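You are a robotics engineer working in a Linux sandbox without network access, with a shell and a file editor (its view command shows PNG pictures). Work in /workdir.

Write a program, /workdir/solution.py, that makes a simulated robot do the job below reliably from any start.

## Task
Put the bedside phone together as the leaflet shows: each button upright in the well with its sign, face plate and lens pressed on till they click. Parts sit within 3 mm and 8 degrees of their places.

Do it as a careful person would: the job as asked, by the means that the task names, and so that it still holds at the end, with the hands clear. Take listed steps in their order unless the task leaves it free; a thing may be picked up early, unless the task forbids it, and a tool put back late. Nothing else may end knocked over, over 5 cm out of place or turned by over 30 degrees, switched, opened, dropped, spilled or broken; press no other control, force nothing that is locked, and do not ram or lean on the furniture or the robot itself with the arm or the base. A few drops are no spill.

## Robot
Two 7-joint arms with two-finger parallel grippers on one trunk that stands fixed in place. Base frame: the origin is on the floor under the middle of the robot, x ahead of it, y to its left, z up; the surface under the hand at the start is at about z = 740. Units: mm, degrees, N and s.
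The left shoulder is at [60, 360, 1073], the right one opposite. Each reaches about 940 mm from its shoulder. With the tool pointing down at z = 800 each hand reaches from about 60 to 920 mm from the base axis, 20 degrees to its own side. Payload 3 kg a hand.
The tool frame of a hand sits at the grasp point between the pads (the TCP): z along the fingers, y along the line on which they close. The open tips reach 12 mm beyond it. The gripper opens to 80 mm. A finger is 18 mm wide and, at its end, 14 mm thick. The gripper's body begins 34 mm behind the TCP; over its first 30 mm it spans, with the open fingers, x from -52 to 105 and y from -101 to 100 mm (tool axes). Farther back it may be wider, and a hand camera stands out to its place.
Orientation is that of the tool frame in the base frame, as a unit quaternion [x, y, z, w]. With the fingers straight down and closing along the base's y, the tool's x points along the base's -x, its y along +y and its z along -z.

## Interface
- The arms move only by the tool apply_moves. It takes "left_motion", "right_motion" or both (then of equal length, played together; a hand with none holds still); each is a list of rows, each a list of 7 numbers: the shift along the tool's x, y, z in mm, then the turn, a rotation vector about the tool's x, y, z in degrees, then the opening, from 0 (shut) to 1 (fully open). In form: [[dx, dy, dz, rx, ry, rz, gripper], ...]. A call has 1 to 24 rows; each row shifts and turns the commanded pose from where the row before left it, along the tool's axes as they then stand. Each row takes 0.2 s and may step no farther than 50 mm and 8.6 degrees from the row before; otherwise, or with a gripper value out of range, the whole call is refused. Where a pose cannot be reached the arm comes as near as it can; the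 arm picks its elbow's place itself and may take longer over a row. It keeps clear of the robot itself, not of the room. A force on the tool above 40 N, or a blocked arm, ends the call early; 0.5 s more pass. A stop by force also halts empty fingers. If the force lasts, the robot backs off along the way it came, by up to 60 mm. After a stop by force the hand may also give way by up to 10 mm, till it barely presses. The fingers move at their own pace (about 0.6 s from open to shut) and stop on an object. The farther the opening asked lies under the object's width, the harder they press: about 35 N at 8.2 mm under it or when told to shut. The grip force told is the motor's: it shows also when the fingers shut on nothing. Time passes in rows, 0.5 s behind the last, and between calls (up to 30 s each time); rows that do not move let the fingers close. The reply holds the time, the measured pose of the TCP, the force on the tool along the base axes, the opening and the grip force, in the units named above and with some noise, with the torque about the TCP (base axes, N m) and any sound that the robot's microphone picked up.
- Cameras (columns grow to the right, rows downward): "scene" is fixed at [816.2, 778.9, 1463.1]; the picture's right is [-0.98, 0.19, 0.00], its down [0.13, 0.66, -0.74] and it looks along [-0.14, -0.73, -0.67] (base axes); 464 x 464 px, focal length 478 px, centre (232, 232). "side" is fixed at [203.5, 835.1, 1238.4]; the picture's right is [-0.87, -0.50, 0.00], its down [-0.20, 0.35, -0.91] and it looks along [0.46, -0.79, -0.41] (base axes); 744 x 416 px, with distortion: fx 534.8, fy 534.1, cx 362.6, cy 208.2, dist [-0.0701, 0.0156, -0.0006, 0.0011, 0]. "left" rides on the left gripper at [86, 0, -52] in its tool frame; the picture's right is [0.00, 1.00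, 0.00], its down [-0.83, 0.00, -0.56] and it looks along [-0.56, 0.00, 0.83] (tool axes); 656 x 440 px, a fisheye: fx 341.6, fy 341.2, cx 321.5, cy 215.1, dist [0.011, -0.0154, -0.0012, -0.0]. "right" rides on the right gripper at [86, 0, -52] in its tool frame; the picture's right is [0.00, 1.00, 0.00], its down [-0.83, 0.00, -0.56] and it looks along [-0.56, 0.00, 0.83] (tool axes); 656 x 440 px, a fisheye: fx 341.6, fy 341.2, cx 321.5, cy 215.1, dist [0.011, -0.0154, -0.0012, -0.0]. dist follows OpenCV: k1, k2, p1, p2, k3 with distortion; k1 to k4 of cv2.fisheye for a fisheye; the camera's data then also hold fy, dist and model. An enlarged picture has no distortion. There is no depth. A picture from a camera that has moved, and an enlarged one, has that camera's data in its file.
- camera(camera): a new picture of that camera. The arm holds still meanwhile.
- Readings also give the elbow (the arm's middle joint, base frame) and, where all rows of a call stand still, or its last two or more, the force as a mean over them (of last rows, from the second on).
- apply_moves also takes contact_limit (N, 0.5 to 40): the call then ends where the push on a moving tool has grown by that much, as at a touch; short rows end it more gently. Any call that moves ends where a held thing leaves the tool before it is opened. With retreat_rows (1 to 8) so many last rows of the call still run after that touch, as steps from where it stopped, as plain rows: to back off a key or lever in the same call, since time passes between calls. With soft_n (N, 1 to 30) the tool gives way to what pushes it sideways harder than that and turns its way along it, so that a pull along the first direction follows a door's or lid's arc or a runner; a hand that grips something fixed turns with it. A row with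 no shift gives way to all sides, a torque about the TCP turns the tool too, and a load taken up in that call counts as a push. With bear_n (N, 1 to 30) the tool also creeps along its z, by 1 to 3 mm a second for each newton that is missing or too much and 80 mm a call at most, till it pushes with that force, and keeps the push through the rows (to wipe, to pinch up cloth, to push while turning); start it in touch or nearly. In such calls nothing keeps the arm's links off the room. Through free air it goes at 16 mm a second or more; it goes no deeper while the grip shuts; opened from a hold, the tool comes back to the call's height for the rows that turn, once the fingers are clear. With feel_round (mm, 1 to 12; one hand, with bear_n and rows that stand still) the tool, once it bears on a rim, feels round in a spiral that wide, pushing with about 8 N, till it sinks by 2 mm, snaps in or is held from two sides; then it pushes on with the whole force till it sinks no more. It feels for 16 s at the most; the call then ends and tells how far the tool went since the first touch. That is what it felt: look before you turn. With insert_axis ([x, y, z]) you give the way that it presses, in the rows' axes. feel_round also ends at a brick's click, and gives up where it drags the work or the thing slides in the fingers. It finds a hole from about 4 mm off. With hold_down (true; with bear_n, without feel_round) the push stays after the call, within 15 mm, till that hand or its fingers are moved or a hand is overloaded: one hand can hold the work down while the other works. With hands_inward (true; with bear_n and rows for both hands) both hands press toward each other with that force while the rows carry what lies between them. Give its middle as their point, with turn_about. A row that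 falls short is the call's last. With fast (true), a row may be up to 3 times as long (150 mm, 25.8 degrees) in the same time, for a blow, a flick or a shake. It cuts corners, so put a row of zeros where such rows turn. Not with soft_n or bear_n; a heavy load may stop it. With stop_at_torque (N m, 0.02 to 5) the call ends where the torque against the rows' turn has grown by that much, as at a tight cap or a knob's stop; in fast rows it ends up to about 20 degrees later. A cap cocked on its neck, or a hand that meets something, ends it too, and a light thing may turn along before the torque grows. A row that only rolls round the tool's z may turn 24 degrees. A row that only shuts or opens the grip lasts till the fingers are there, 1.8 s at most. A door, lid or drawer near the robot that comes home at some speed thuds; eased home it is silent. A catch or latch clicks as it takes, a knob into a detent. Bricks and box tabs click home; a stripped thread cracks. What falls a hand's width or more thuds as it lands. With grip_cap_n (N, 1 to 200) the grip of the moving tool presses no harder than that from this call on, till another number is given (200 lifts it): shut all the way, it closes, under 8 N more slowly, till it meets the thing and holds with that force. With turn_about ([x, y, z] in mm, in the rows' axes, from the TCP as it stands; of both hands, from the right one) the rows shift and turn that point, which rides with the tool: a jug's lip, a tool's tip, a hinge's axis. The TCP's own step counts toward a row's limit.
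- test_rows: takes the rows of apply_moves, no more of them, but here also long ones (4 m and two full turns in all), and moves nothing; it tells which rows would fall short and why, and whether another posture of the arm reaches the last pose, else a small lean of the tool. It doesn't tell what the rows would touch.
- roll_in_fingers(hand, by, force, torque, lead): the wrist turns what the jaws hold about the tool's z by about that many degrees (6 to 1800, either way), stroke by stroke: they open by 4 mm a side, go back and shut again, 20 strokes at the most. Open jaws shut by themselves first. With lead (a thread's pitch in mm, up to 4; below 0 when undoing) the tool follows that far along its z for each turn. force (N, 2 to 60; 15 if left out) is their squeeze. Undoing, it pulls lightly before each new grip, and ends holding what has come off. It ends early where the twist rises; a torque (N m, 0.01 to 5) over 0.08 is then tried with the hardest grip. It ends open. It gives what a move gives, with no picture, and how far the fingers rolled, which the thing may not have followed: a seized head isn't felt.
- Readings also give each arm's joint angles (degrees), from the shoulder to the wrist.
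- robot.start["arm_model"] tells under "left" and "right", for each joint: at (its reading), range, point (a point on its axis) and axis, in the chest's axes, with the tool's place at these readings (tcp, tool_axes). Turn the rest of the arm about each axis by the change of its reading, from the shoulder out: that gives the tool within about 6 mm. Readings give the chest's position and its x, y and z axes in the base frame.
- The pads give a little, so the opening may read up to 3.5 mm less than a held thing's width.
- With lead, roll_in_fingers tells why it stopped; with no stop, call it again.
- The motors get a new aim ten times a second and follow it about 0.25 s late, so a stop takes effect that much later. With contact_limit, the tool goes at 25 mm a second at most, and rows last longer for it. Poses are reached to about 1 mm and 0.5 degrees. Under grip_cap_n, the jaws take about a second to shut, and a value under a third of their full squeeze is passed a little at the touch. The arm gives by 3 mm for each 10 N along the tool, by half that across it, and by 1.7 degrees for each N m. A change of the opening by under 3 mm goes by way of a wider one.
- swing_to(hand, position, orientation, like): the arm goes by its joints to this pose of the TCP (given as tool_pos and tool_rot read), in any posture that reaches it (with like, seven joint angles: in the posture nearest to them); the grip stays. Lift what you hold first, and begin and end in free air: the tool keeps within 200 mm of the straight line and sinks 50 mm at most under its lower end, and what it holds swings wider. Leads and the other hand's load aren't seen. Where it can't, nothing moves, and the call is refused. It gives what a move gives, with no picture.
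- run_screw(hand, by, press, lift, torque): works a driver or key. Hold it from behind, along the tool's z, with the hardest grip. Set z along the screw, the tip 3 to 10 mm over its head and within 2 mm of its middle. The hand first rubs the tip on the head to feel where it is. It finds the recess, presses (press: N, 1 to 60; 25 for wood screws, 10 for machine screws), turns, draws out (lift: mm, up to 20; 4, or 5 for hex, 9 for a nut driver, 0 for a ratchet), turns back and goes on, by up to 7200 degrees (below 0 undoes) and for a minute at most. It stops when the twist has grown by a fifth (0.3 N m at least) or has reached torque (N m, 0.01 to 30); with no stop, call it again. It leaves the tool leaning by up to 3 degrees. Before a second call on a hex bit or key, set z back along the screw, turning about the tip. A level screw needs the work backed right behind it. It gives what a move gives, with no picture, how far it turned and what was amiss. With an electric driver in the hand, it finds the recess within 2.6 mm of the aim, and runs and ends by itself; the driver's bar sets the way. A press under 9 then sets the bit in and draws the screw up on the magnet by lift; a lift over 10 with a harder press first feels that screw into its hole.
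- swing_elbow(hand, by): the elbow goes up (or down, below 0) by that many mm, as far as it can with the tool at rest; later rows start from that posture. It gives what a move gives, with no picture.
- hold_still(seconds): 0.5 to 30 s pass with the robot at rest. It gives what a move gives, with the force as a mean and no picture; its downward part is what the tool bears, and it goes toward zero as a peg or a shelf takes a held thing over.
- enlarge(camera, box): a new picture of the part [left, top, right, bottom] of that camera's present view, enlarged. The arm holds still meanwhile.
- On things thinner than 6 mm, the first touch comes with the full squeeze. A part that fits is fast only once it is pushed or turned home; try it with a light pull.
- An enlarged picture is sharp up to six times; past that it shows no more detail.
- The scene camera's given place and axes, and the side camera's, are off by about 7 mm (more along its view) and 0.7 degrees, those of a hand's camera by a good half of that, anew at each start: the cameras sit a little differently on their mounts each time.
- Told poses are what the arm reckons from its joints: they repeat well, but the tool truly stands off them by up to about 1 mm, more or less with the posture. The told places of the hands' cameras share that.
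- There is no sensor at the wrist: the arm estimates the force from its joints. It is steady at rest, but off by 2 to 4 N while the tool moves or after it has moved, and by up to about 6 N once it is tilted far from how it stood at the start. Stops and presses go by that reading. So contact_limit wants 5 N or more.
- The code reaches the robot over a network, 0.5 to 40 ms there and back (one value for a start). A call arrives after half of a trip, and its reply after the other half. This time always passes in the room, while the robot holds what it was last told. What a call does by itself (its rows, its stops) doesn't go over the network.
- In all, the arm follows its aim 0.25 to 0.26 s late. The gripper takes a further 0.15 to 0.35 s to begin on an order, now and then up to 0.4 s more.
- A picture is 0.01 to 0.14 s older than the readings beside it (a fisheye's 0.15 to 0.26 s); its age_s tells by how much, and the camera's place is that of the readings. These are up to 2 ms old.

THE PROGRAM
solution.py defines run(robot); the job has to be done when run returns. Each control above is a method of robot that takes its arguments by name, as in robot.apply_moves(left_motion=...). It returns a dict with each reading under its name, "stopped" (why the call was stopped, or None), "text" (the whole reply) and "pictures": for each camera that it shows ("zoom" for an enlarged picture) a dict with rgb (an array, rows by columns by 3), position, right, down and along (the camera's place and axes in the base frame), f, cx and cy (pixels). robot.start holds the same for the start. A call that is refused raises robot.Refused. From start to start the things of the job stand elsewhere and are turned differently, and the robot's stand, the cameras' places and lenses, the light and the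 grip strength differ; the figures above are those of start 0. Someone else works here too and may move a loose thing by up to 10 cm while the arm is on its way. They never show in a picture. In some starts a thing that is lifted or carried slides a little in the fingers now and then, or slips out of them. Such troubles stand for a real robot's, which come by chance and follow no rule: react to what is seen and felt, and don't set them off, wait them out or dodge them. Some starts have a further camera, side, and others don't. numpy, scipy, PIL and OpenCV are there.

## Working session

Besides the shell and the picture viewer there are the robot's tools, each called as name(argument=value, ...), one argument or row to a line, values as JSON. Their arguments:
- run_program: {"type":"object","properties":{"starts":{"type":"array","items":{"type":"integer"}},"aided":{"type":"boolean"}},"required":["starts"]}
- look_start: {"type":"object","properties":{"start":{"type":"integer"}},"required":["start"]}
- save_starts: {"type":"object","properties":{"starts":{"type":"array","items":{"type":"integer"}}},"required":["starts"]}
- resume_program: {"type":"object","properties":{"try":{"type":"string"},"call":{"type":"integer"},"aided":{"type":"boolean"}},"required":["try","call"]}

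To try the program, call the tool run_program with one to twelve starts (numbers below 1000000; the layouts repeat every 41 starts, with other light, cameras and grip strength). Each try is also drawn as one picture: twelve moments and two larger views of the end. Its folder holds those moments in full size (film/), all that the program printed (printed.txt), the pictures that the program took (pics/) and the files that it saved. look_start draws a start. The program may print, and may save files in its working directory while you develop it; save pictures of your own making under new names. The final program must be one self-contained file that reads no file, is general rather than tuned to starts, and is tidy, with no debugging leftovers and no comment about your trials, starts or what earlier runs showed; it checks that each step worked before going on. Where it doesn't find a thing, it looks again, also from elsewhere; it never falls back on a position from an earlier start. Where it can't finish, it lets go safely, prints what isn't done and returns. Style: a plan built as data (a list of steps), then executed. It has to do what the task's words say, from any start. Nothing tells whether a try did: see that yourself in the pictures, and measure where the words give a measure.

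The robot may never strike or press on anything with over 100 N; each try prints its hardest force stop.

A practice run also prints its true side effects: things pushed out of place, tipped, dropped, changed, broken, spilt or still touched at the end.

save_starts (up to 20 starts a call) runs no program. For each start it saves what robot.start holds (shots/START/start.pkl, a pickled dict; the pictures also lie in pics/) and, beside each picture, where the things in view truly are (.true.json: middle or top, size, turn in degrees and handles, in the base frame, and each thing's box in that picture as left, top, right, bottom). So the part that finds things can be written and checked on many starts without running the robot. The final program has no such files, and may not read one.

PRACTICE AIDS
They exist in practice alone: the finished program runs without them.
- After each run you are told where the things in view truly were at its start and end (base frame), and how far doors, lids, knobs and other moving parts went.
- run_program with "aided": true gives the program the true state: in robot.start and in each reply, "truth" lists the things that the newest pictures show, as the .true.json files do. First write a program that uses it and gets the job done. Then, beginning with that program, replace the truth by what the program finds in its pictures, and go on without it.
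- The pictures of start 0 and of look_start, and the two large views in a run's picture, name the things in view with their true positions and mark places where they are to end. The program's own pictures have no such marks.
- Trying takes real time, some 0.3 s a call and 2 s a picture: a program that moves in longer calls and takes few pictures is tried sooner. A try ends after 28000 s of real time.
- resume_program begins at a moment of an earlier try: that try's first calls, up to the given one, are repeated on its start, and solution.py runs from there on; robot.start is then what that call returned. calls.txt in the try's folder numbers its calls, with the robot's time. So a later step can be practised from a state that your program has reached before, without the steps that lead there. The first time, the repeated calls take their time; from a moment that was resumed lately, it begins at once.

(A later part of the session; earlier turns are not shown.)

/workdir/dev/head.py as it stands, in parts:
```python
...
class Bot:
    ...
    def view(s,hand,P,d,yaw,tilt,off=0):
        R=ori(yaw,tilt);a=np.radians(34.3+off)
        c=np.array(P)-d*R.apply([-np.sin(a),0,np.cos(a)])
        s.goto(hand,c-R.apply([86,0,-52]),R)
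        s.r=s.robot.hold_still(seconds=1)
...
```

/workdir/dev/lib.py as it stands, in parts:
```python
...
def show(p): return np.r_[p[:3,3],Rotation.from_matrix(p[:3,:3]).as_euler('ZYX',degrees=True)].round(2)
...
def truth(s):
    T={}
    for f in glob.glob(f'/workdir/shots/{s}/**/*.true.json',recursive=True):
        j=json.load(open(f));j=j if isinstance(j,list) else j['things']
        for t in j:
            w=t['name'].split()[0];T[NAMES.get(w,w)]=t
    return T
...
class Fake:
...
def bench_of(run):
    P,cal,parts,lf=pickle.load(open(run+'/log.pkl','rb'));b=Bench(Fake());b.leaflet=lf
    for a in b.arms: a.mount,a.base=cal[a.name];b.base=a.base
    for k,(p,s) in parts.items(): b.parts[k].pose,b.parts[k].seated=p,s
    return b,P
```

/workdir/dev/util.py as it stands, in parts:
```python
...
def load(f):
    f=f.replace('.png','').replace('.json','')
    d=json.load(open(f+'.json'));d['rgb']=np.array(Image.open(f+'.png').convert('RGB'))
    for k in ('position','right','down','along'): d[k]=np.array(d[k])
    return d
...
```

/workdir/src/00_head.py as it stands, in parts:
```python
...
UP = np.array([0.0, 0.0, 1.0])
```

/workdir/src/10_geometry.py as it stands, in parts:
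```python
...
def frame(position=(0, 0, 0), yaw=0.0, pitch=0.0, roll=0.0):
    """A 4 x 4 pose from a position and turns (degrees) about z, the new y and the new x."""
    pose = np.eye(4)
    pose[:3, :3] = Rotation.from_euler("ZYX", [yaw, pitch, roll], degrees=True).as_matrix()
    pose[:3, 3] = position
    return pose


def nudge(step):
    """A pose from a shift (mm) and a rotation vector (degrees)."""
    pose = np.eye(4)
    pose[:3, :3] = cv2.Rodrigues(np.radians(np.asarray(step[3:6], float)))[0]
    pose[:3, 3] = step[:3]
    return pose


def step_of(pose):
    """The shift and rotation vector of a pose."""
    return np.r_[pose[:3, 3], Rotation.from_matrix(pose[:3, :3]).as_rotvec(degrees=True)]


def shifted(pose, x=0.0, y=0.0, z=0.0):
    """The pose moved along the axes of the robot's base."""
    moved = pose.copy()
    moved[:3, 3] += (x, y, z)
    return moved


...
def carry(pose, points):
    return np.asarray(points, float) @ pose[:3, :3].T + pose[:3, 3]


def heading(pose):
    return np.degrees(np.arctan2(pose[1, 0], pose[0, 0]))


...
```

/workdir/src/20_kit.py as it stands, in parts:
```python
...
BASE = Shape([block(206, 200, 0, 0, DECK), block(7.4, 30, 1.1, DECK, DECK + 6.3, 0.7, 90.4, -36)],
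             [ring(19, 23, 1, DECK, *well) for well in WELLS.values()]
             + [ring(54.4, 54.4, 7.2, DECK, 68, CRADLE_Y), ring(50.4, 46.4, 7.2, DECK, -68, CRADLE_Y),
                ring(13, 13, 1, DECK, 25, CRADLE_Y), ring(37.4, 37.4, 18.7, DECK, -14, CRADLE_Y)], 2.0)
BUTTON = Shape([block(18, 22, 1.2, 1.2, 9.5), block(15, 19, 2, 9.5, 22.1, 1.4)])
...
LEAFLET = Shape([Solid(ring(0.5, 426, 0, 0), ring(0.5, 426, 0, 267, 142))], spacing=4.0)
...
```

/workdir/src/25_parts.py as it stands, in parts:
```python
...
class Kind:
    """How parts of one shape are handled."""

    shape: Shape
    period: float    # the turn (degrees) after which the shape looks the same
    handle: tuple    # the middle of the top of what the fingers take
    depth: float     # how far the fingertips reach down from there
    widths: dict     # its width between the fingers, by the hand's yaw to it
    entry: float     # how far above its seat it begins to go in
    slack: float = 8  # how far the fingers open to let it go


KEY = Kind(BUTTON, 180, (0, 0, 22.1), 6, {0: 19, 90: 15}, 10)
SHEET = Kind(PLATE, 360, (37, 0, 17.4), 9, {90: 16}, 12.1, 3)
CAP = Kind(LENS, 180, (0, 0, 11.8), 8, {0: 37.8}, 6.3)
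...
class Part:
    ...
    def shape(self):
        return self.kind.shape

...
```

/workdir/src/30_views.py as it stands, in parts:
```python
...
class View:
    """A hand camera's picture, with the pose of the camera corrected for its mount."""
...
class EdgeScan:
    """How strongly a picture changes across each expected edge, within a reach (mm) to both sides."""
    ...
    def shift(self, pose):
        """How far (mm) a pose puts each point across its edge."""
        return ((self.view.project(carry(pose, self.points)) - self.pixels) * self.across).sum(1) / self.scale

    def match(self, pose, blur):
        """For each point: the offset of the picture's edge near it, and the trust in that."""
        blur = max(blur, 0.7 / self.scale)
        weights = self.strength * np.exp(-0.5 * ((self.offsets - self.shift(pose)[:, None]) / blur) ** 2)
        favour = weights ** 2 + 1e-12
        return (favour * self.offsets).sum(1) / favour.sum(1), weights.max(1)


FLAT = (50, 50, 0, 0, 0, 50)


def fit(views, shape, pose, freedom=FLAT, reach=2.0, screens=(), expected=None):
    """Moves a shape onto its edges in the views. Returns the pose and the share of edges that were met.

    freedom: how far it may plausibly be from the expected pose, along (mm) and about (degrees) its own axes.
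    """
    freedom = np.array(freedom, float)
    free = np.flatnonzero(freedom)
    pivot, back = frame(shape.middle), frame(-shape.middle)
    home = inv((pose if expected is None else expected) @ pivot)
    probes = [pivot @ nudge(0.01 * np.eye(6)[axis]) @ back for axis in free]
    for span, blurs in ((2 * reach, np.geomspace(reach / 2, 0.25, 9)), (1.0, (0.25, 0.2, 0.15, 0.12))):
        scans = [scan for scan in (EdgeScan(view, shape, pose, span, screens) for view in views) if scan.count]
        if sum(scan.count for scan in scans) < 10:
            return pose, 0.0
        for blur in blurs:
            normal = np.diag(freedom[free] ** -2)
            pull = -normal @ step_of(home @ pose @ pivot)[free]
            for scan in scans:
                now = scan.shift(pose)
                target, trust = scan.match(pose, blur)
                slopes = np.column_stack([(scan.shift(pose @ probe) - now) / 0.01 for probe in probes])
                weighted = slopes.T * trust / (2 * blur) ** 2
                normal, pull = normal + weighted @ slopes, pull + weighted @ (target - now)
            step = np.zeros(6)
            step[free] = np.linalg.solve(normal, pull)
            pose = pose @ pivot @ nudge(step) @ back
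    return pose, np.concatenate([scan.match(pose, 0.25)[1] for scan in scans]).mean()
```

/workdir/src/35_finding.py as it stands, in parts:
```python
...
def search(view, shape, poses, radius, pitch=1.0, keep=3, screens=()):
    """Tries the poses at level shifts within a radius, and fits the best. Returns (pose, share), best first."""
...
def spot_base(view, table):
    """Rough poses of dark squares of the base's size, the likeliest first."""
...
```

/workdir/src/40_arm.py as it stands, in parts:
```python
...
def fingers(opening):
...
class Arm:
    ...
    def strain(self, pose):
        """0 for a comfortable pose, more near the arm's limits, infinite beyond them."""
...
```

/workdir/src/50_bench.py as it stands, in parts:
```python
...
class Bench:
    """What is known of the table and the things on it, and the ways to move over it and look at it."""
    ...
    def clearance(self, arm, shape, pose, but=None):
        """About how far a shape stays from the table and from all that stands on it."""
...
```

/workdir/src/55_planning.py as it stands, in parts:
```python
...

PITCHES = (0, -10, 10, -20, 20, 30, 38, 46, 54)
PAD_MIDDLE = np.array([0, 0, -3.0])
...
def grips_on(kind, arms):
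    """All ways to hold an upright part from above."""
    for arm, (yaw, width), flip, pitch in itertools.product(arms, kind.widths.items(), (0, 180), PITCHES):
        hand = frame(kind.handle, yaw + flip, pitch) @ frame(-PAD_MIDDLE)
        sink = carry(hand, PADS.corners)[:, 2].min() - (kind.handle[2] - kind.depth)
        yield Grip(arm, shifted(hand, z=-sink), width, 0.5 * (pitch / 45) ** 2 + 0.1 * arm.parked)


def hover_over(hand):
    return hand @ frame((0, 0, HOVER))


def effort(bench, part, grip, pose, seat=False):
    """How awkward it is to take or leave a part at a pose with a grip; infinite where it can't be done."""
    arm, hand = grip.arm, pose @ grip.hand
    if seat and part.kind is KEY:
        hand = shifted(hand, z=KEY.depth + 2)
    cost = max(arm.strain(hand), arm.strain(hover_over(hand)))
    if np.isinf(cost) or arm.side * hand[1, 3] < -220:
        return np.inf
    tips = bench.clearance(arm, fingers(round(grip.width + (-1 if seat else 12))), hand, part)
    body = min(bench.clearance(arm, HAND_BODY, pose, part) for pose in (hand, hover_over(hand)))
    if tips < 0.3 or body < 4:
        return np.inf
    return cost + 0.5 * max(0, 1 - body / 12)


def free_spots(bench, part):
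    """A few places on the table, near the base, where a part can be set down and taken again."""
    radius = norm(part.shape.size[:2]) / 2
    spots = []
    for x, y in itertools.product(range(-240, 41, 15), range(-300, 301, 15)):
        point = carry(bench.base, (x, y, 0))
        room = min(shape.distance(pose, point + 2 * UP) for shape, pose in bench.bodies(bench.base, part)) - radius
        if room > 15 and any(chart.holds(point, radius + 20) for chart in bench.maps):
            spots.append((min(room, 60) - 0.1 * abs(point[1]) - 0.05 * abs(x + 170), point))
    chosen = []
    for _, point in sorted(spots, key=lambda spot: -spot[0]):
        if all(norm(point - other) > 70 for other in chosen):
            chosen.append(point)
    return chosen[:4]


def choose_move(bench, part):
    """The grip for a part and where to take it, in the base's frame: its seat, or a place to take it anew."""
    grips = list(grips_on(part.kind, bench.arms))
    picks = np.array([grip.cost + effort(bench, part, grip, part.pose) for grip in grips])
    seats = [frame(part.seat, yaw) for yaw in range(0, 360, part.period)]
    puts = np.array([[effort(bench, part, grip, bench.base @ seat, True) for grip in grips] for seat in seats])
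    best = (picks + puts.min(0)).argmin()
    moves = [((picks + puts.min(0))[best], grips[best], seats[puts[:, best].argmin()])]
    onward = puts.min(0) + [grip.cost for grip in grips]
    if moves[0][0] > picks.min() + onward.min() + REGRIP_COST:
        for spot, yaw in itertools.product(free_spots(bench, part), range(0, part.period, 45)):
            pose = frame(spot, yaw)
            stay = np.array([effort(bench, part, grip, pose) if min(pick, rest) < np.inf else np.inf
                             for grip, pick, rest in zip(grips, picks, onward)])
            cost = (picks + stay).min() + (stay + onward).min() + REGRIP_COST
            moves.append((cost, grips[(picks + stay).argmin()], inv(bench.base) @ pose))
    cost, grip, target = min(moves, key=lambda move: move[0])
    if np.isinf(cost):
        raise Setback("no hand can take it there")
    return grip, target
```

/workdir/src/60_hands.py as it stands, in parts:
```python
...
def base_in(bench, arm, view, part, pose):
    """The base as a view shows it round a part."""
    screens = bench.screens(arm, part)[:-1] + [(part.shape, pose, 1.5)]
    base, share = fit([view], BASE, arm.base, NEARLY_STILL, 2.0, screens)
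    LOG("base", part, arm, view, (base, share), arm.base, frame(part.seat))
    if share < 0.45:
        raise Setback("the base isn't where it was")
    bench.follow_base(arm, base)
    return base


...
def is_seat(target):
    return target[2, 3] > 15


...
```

resume_program(
  try="runs/015_start5",
  call=289,
)

```text
start 5: the program ran to its end; ended at 540 s after 11 calls; force stops 0; side effects: none; picture: runs/019_start5/film.png
truly, at the start (base frame, mm): one button middle [667.0, -326.0, 751.0], turned 7.0 degrees; two button middle [920.0, -243.0, 751.0], turned -72.0 degrees; three button middle [543.0, -145.0, 751.0], turned -102.0 degrees; four button middle [616.0, -113.0, 751.0], turned 34.0 degrees; five button middle [577.0, 130.0, 751.0], turned 29.0 degrees; six button middle [644.0, -260.0, 751.0], turned 32.0 degrees; seven button middle [704.0, -453.0, 751.0], turned -160.0 degrees; eight button middle [779.0, -251.0, 751.0], turned 70.0 degrees; nine button middle [790.0, -162.0, 751.0], turned -65.0 degrees; star button middle [670.0, -123.0, 751.0], turned -141.0 degrees; zero button middle [608.0, -336.0, 751.0], turned -33.0 degrees; hash button middle [609.0, -209.0, 751.0], turned 49.0 degrees; red service button middle [552.0, -61.0, 751.0], turned -77.0 degrees; green service button middle [848.0, -152.0, 751.0], turned 156.0 degrees; blue service button middle [828.0, -273.0, 751.0], turned -106.0 degrees; hook plunger middle [573.0, 266.0, 752.0], turned -25.0 degrees
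truly, at the end (base frame, mm): one button middle [773.0, 13.0, 771.0], turned -90.0 degrees; two button middle [773.0, -16.0, 771.0], turned -90.0 degrees; three button middle [773.0, -44.0, 771.0], turned -90.0 degrees; four button middle [749.0, 12.0, 771.0], turned -90.0 degrees; five button middle [749.0, -15.0, 771.0], turned -90.0 degrees; six button middle [749.0, -44.0, 771.0], turned -89.0 degrees; seven button middle [725.0, 13.0, 771.0], turned -90.0 degrees; eight button middle [725.0, -16.0, 771.0], turned -90.0 degrees; nine button middle [725.0, -43.0, 771.0], turned -90.0 degrees; star button middle [701.0, 12.0, 771.0], turned -90.0 degrees; zero button middle [701.0, -16.0, 771.0], turned -90.0 degrees; hash button middle [701.0, -44.0, 771.0], turned -90.0 degrees; red service button middle [833.0, 12.0, 771.0], turned 90.0 degrees; green service button middle [833.0, -15.0, 771.0], turned 90.0 degrees; blue service button middle [833.0, -43.0, 771.0], turned -90.0 degrees; hook plunger middle [573.0, 266.0, 752.0], turned -25.0 degrees
up 517.3 [139.2, -53.1, -105.1, 91.3, -39.3, 92.4, -140.0] [639.3 -212.5 992.2]
swung 522.5 [-9.0, -3.2, -1.1, 130.4, -0.2, 52.9, -10.0] [560.3 -449.6 1019.8]
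go 524.4 [-18.2, 1.6, -11.4, 127.8, 0.3, 50.7, -29.8] [519.4 -620.8 999.9]
go 527.8 [-7.2, 27.8, 19.0, 119.0, 20.9, 32.7, -98.1] [640.3 -212.4 851.1]
go 531.1 [-31.4, -35.0, 4.3, 150.6, 3.0, 64.1, -29.3] [379.4 -520.3 1080.2]
go 534.5 [-5.0, 27.7, 16.7, 118.8, 21.9, 33.1, -98.5] [640.2 -213.2 849.3]
go 537.8 [-3.3, -14.9, 3.1, 143.2, 1.2, 51.5, -1.1] [499.4 -360.7 1019.6]
swung 539.7 [-7.6, -3.4, -2.6, 130.6, 0.0, 52.6, -10.2] [560.1 -449.1 1019.9]
```

```bash
cd /workdir && python - <<'E'
p='src/30_views.py';s=open(p).read()
a=s.index('FLAT = ')
s=s[:a]+'''FLAT = (50, 50, 0, 0, 0, 50)
INDEPENDENT_EDGES = 14


def fit(view, shape, pose, freedom=FLAT, reach=2.0, screens=(), expected=None, pivot=None):
    """Moves a shape onto its edges in a view. Returns the pose and the share of edges that were met.

    freedom: how far it may plausibly be from the expected pose, along (mm) and about (degrees) the axes of
    the pivot, a frame on the shape.
    """
    freedom = np.array(freedom, float)
    free = np.flatnonzero(freedom)
    pivot = frame(shape.middle) if pivot is None else pivot
    home, back = inv((pose if expected is None else expected) @ pivot), inv(pivot)
    probes = [pivot @ nudge(0.01 * np.eye(6)[axis]) @ back for axis in free]
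    for span, blurs in ((2 * reach, np.geomspace(reach / 2, 0.25, 9)), (1.0, (0.25, 0.2, 0.15, 0.12))):
        scan = EdgeScan(view, shape, pose, span, screens)
        if scan.count < 10:
            return pose, 0.0
        for blur in blurs:
            now = scan.shift(pose)
            target, trust = scan.match(pose, blur)
            slopes = np.column_stack([(scan.shift(pose @ probe) - now) / 0.01 for probe in probes])
            weighted = slopes.T * trust / (trust.sum() + 1) * INDEPENDENT_EDGES / (0.2 + blur / 2) ** 2
            pull = weighted @ (target - now) - step_of(home @ pose @ pivot)[free] / freedom[free] ** 2
            step = np.zeros(6)
            step[free] = np.linalg.solve(np.diag(freedom[free] ** -2) + weighted @ slopes, pull)
            pose = pose @ pivot @ nudge(step) @ back
    return pose, scan.match(pose, 0.25)[1].mean()


'''
open(p,'w').write(s)
E
sed -i -E 's/fit\(\[view\], /fit(view, /g' src/*.py
cat > dev/s3.py <<'E'
from lib import *
import time
NS=(3,3,.7,.2,.2,.7)
for run in sys.argv[1:]:
    b,P=bench_of(run);out=[];seated=set()
    for i,(tag,name,pic,m,pose,hand,op,exp) in enumerate(P):
        if tag=='seat': seated.add(name)
        if tag=='held' and P[i-1][0]=='pick' and P[i+1][0]=='base':
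            v=View(pic,m);part=b.parts[name];k=part.kind;F=[(fingers(round(op)),hand,1)]
            pv=frame(np.array(k.handle)-UP*k.depth/2,heading(inv(exp)@hand))
            p1,s1=fit(v,k.shape,exp,(3,1,4,3,10,1),2.5,F,pivot=pv)
            p2,s2=fit(v,k.shape,p1,(.3,1,4,1,2,1),1.0,F,exp,pv)
            B=P[i+1][7];S=F+[(b.parts[n].shape,B@frame(b.parts[n].seat),1) for n in seated if n!=name]+[(k.shape,p2,1.5)]
            B1,t1=fit(v,BASE,B,NS,2,S);t=time.time()
            f=search(v,BASE,[B@frame(yaw=y) for y in(-1,0,1)],5,.7,2,S);B2,t2=fit(v,BASE,f[0][0],NS,1,S);t=time.time()-t
            H=frame(yaw=heading(hand))[:3,:3];w=part.seat+UP*10
            D=lambda a,e,c:(carry(a,c)-carry(e,c))@H
            g=lambda a:','.join(f'{x:.1f}' for x in a)
            out.append(f"{name[0]}{heading(hand):.0f} {s1:.2f} {g(D(p1,exp,(0,0,0)))}>{g(D(p2,exp,(0,0,0)))} B {t1:.2f} {g(D(B1,B,w))} {t2:.2f} {g(D(B2,B1,w))}")
    print(run,round(t,2));print('\n'.join(' | '.join(out[i:i+2]) for i in range(0,len(out),2)))
E
python dev/s3.py runs/015_start0 runs/015_start12 runs/015_start6 | sed -E 's/-?0\.0\b/0/g;s/([ ,>-])0\./\1./g'
```

```text
runs/015_start0 .08
r0 .71 0,.1,.8>-.1,0,1.0 B .80 .4,.8,.2 .80 0,0,0 | g-180 .79 -1.5,.9,.1>-.4,.7,-1.4 B .62 1.2,.8,-.4 .62 0,0,0
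b0 .68 -.7,.1,.3>-.3,0,.1 B .72 .4,.2,.4 .72 0,0,0 | 10 .82 -.5,-.1,.9>-.1,-.1,.5 B .84 .5,.3,.2 .84 0,0,0
2-0 .81 -.4,.4,1.6>0,.4,1.2 B .83 .2,-.2,.6 .83 0,0,0 | 3180 .82 -1.1,-.7,1.7>-.5,-.7,.7 B .84 .1,-.3,.2 .84 0,0,0
4-0 .79 -1.3,.3,2.1>-.3,.2,.8 B .82 .1,-.5,.1 .82 0,0,0 | 50 .75 -.8,.3,1.9>-.2,.3,1.1 B .80 .4,-.4,.2 .79 0,0,0
6-0 .79 -.7,.3,1.4>-.1,.3,.7 B .89 .1,0,.5 .89 0,0,0 | 7180 .77 -.5,-.6,0>-.4,-.6,-.1 B .81 -.2,-.2,.3 .81 0,0,0
8-180 .76 -1.3,-.7,.2>-.5,-.9,-.5 B .88 -.2,-.3,.1 .88 0,0,0 | 9-180 .81 -.8,-.7,.9>-.3,-.9,.4 B .79 .3,.6,.2 .81 0,0,0
*0 .78 -.5,.5,1.6>-.1,.4,1.2 B .69 .5,.3,.6 .69 0,0,0 | 00 .79 -1.7,.7,2.0>-.4,.3,.5 B .77 .6,-.4,.2 .77 0,0,0
#-180 .83 -.8,-.9,1.1>-.3,-.7,.7 B .51 1.4,-.5,-.1 .67 -.2,2.3,.2 | #-180 .82 -1.8,-.6,1.0>-.6,-.5,-.3 B .51 .8,-.6,.1 .68 -.1,2.4,.1
#-179 .81 -1.7,-.7,1.4>-.6,-.6,.2 B .52 1.0,-.6,0 .69 -.3,2.3,.2 | #-179 .82 -1.1,-.7,.6>-.4,-.8,0 B .52 .9,-.5,.2 .67 -.1,2.3,.1
runs/015_start12 .13
r180 .79 -.3,1.4,.4>-.2,1.4,.3 B .63 .7,.4,.1 .63 0,0,0 | g0 .70 .1,.2,.4>.1,.2,.4 B .94 -.5,.9,.4 .94 0,0,0
b90 .72 -.8,1.1,.7>-.4,1.0,.6 B .73 .7,1.0,.1 .73 0,0,0 | 10 .82 -.9,.5,1.4>-.2,.5,.7 B .87 .6,.6,.7 .87 0,0,0
20 .80 -.5,.2,1.3>0,.2,.8 B .85 .7,.2,.6 .85 0,0,0 | 390 .79 -1.5,.9,.9>-.3,.8,-1.0 B .68 -.2,.3,-.2 .68 0,0,0
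40 .69 -.4,-.3,.6>-.1,-.2,.4 B .88 .6,0,.5 .88 0,0,0 | 5-0 .75 -1.9,.1,1.5>-.3,.3,-.2 B .84 .6,.1,.6 .84 0,0,0
60 .75 -.3,.4,1.4>.1,.4,1.0 B .86 .4,.2,.4 .86 0,0,0 | 7180 .82 -1.1,1.0,.7>-.3,1.3,.1 B .80 -.4,1.2,.3 .80 0,0,0
80 .82 -.5,.3,1.2>0,.3,.8 B .88 .8,.1,.6 .88 0,0,0 | 90 .78 -.4,.1,1.4>0,.1,1.0 B .80 .8,.7,.8 .80 0,0,0
*1 .76 -.8,.2,1.2>-.1,.1,.6 B .79 .2,.1,.4 .79 0,0,0 | 01 .74 -.4,-.1,1.4>-.1,-.1,1.1 B .77 .4,-.2,.3 .76 0,0,0
#2 .77 -1.4,-.3,1.6>-.2,0,-.1 B .78 .2,.5,-.1 .78 0,0,0
runs/015_start6 .18
r0 .65 -.9,0,.5>-.3,-.1,.2 B .84 .1,-.4,.5 .84 0,0,0 | g0 .74 -1.3,.2,1.0>-.3,.2,0 B .87 .1,-.1,.6 .87 0,0,0
b-0 .76 -1.0,.3,1.2>-.3,.3,.4 B .81 .4,-.1,.6 .81 0,0,0 | 1-0 .68 -.6,.1,1.2>-.2,.1,1.0 B .90 .4,-.4,.6 .90 0,0,0
2180 .83 -1.5,.2,1.6>-.4,0,-.2 B .84 -.6,.3,.8 .84 0,0,0 | 30 .70 -.9,0,1.5>-.1,.2,.6 B .93 .4,-.3,.5 .93 0,0,0
4-0 .78 -1.4,.6,1.4>-.2,.4,0 B .87 .4,-.2,.7 .87 0,0,0 | 5-0 .76 -.9,.2,1.4>-.2,.2,.5 B .86 .3,-.6,.5 .86 0,0,0
690 .74 -.9,-.2,1.6>-.1,-.2,.9 B .70 -.2,-.3,.6 .69 .1,0,0 | 7-0 .81 -.7,-.1,1.6>-.1,-.1,1.0 B .86 .6,-.6,1.0 .86 0,0,0
8-0 .86 -1.3,0,.8>-.3,-.1,-.5 B .93 .7,-.1,.1 .93 0,0,0 | 9-180 .79 -1.6,-.2,1.1>-.4,0,-.1 B .76 0,-.5,.8 .76 0,0,0
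*90 .65 -.1,-.4,.5>-.1,-.4,.6 B .80 -.6,-.4,.5 .80 0,0,0 | 00 .81 -1.0,.3,1.7>-.2,.2,.9 B .73 .3,0,.2 .72 .1,0,0
#-180 .77 -.6,.1,.3>-.4,0,.1 B .87 .2,-.5,.7 .80 -.1,0,0 | f-90 .76 .2,-.8,.1>.1,-.8,.2 B .70 .1,-.5,0 .70 0,0,0
l180 .89 -1.5,-.1,.9>-.3,.2,-.1 B .45 .5,-.2,.6 .42 .6,.2,-.3
```

```bash
cd /workdir && python - <<'E'
p='src/25_parts.py';s=open(p).read()
s=s.replace("""    slack: float = 8  # how far the fingers open to let it go
""","""    drop: float = 0  # how far above its seat it may be let go
""")
s=s.replace("KEY = Kind(BUTTON, 180, (0, 0, 22.1), 6, {0: 19, 90: 15}, 10)","KEY = Kind(BUTTON, 180, (0, 0, 22.1), 6.5, {0: 19, 90: 15}, 10, 8)")
s=s.replace("{90: 16}, 12.1, 3)","{90: 16}, 12.1, 6)")
open(p,'w').write(s)

p='src/55_planning.py';s=open(p).read()
s=s.replace("PITCHES = (0, -10, 10, -20, 20, 30, 38, 46, 54)","PITCHES = (0, -10, 10, -20, 20, -26, 30, -32, 38, 46, 54, 62)")
s=s.replace("""def effort(bench, part, grip, pose, seat=False):
    \"\"\"How awkward it is to take or leave a part at a pose with a grip; infinite where it can't be done.\"\"\"
    arm, hand = grip.arm, pose @ grip.hand
    if seat and part.kind is KEY:
        hand = shifted(hand, z=KEY.depth + 2)
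    cost = max(arm.strain(hand), arm.strain(hover_over(hand)))
    if np.isinf(cost) or arm.side * hand[1, 3] < -220:
        return np.inf
    tips = bench.clearance(arm, fingers(round(grip.width + (-1 if seat else 12))), hand, part)
""","""def is_seat(place):
    return place[2, 3] > 15


def effort(bench, part, grip, place):
    \"\"\"How awkward a grip on a part is at a place in the base's frame; infinite where it can't be done.\"\"\"
    arm = grip.arm
    hand = shifted(arm.base @ place @ grip.hand, z=part.kind.drop * is_seat(place))
    cost = max(arm.strain(hand), arm.strain(hover_over(hand)))
    if np.isinf(cost) or arm.side * hand[1, 3] < -220:
        return np.inf
    tips = bench.clearance(arm, fingers(round(grip.width + (6 if is_seat(place) else 12))), hand, part)
""")
s=s.replace("effort(bench, part, grip, part.pose) for","effort(bench, part, grip, inv(bench.base) @ part.pose) for")
s=s.replace("effort(bench, part, grip, bench.base @ seat, True)","effort(bench, part, grip, seat)")
s=s.replace("""            pose = frame(spot, yaw)
            stay = np.array([effort(bench, part, grip, pose)""","""            place = inv(bench.base) @ frame(spot, yaw)
            stay = np.array([effort(bench, part, grip, place)""").replace("inv(bench.base) @ pose))","place))")
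s=s.replace("range(-240, 41, 15), range(-300, 301, 15)","range(-240, 61, 15), range(-345, 346, 15)")
open(p,'w').write(s)
E
cat > dev/s4.py <<'E'
from lib import *
# leaflet pose relative to the base in each known layout, from the scene picture
out={}
for s in range(20):
    st=pickle.load(open(f'shots/{s}/start.pkl','rb'));v=View(st['pictures']['scene']);T=truth(s)
    B={0:(725,70),1:(625,70),2:(625,70),3:(725,120),4:(725,20),19:(725,20),5:(775,20),10:(775,20),6:(625,120),7:(775,120),9:(775,120),8:(775,70),18:(775,70),11:(675,120),12:(675,-30),13:(725,-30),14:(675,70),15:(825,120)}.get(s)
    if B is None:
        r=spot_base(v,740)
        if not r: print(s,'no base');continue
        B=(round((r[0][0,3]-25)/50)*50+25,round((r[0][1,3]-20)/50)*50+20)
    f=search(v,LEAFLET,[frame((B[0]+150,B[1],740),y) for y in range(-6,7)],140,3)
    out[s]=(B,f[0][0],T);print(s,B,show(f[0][0])[[0,1,3]]-(*B,0),round(f[0][1],2),len(T),end=' | ')
pickle.dump(out,open('dev/layouts.pkl','wb'));print(T['1'])
E
python dev/s4.py
```

```text
0 (725, 70) [161.24 -21.48   3.98] 0.54 16 | 1 (625, 70) [145.61 101.3   -3.25] 0.54 16 | 2 (625, 70) [137.46 -33.08   0.58] 0.47 16 | 3 (725, 120) [139.85   5.96   0.08] 0.6 16 | 4 (725, 20) [119.57 -12.18  -0.  ] 0.47 16 | 5 (775, 20) [157.6   20.85   1.71] 0.68 16 | 6 (625, 120) [165.77  14.99  -4.21] 0.44 16 | 7 (775, 120) [182.71  21.3   -4.51] 0.76 16 | 8 (775, 70) [135.66 -79.52  -1.02] 0.59 16 | 9 (775, 120) [163.51  -1.5    0.64] 0.47 16 | 10 (775, 20) [175.64   1.1    1.98] 0.49 16 | 11 (675, 120) [172.09  -3.94   2.6 ] 0.63 16 | 12 (675, -30) [137.02 -14.76   1.28] 0.55 16 | 13 (725, -30) [136.62 -92.35  -4.28] 0.47 16 | 14 (675, 70) [150.68 -91.06   2.58] 0.45 16 | 15 (825, 120) [136.   -17.99  -0.33] 0.76 16 | 16 (725, 20) [113.7  -47.33  -4.76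] 0.51 16 | 17 (725, 20) [143.1   55.21   0.93] 0.47 16 | 18 (775, 70) [148.46  23.99   0.95] 0.68 16 | 19 (725, 20) [158.07  53.8   -1.04] 0.5 16 | {'name': 'one button', 'centre': [781.0, -133.0, 751.0], 'size': [22.0, 18.0, 22.0], 'yaw': 40.0, 'tilt': 0, 'foot_top_z': [740.0, 762.0], 'box': [135, 280, 155, 303]}
```

```bash
cd /workdir && cat > dev/s5.py <<'E'
from lib import *
Ls=pickle.load(open('dev/layouts.pkl','rb'));rng=np.random.default_rng(0)
known={3:frame((859,152,740),-1.7),11:frame((829,126,740),2.3),12:frame((840,-45,740),.6)}
for s,(B,leaf,T) in Ls.items():
    b=Bench(Fake());b.base=frame((*B,740));b.leaflet=known.get(s,leaf)
    for a in b.arms:a.base=b.base
    for n,t in T.items(): b.parts['plunger' if n=='hook' else n].pose=frame((*t['centre'][:2],740),t['yaw']+90)
    msg=[]
    for p in b.parts.values():
        if p.pose is None: continue
        G=sorted(grips_on(p.kind,b.arms),key=lambda g:g.cost)
        ok=[next((g for g in G if effort(b,p,g,inv(b.base)@p.pose@frame(yaw=y))<9),None) for y in range(0,90,10)]
        if None in ok: msg.append(f"{p.name}{p.pose[:2,3]} {sum(g is not None for g in ok)}/9 now:{None if ok[0] is None else show(p.pose@ok[0].hand)[3:5]}")
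    if msg: print(s,'; '.join(msg))
E
python dev/s5.py
```

```text
3 4[ 876. -130.] 8/9 now:[ 57. -26.]
4 6[ 878. -267.] 8/9 now:None
5 2[ 920. -243.] 7/9 now:[ 18. -26.]
11 5[ 909. -151.] 0/9 now:None
15 8[ 926. -204.] 5/9 now:[156.  46.]
```

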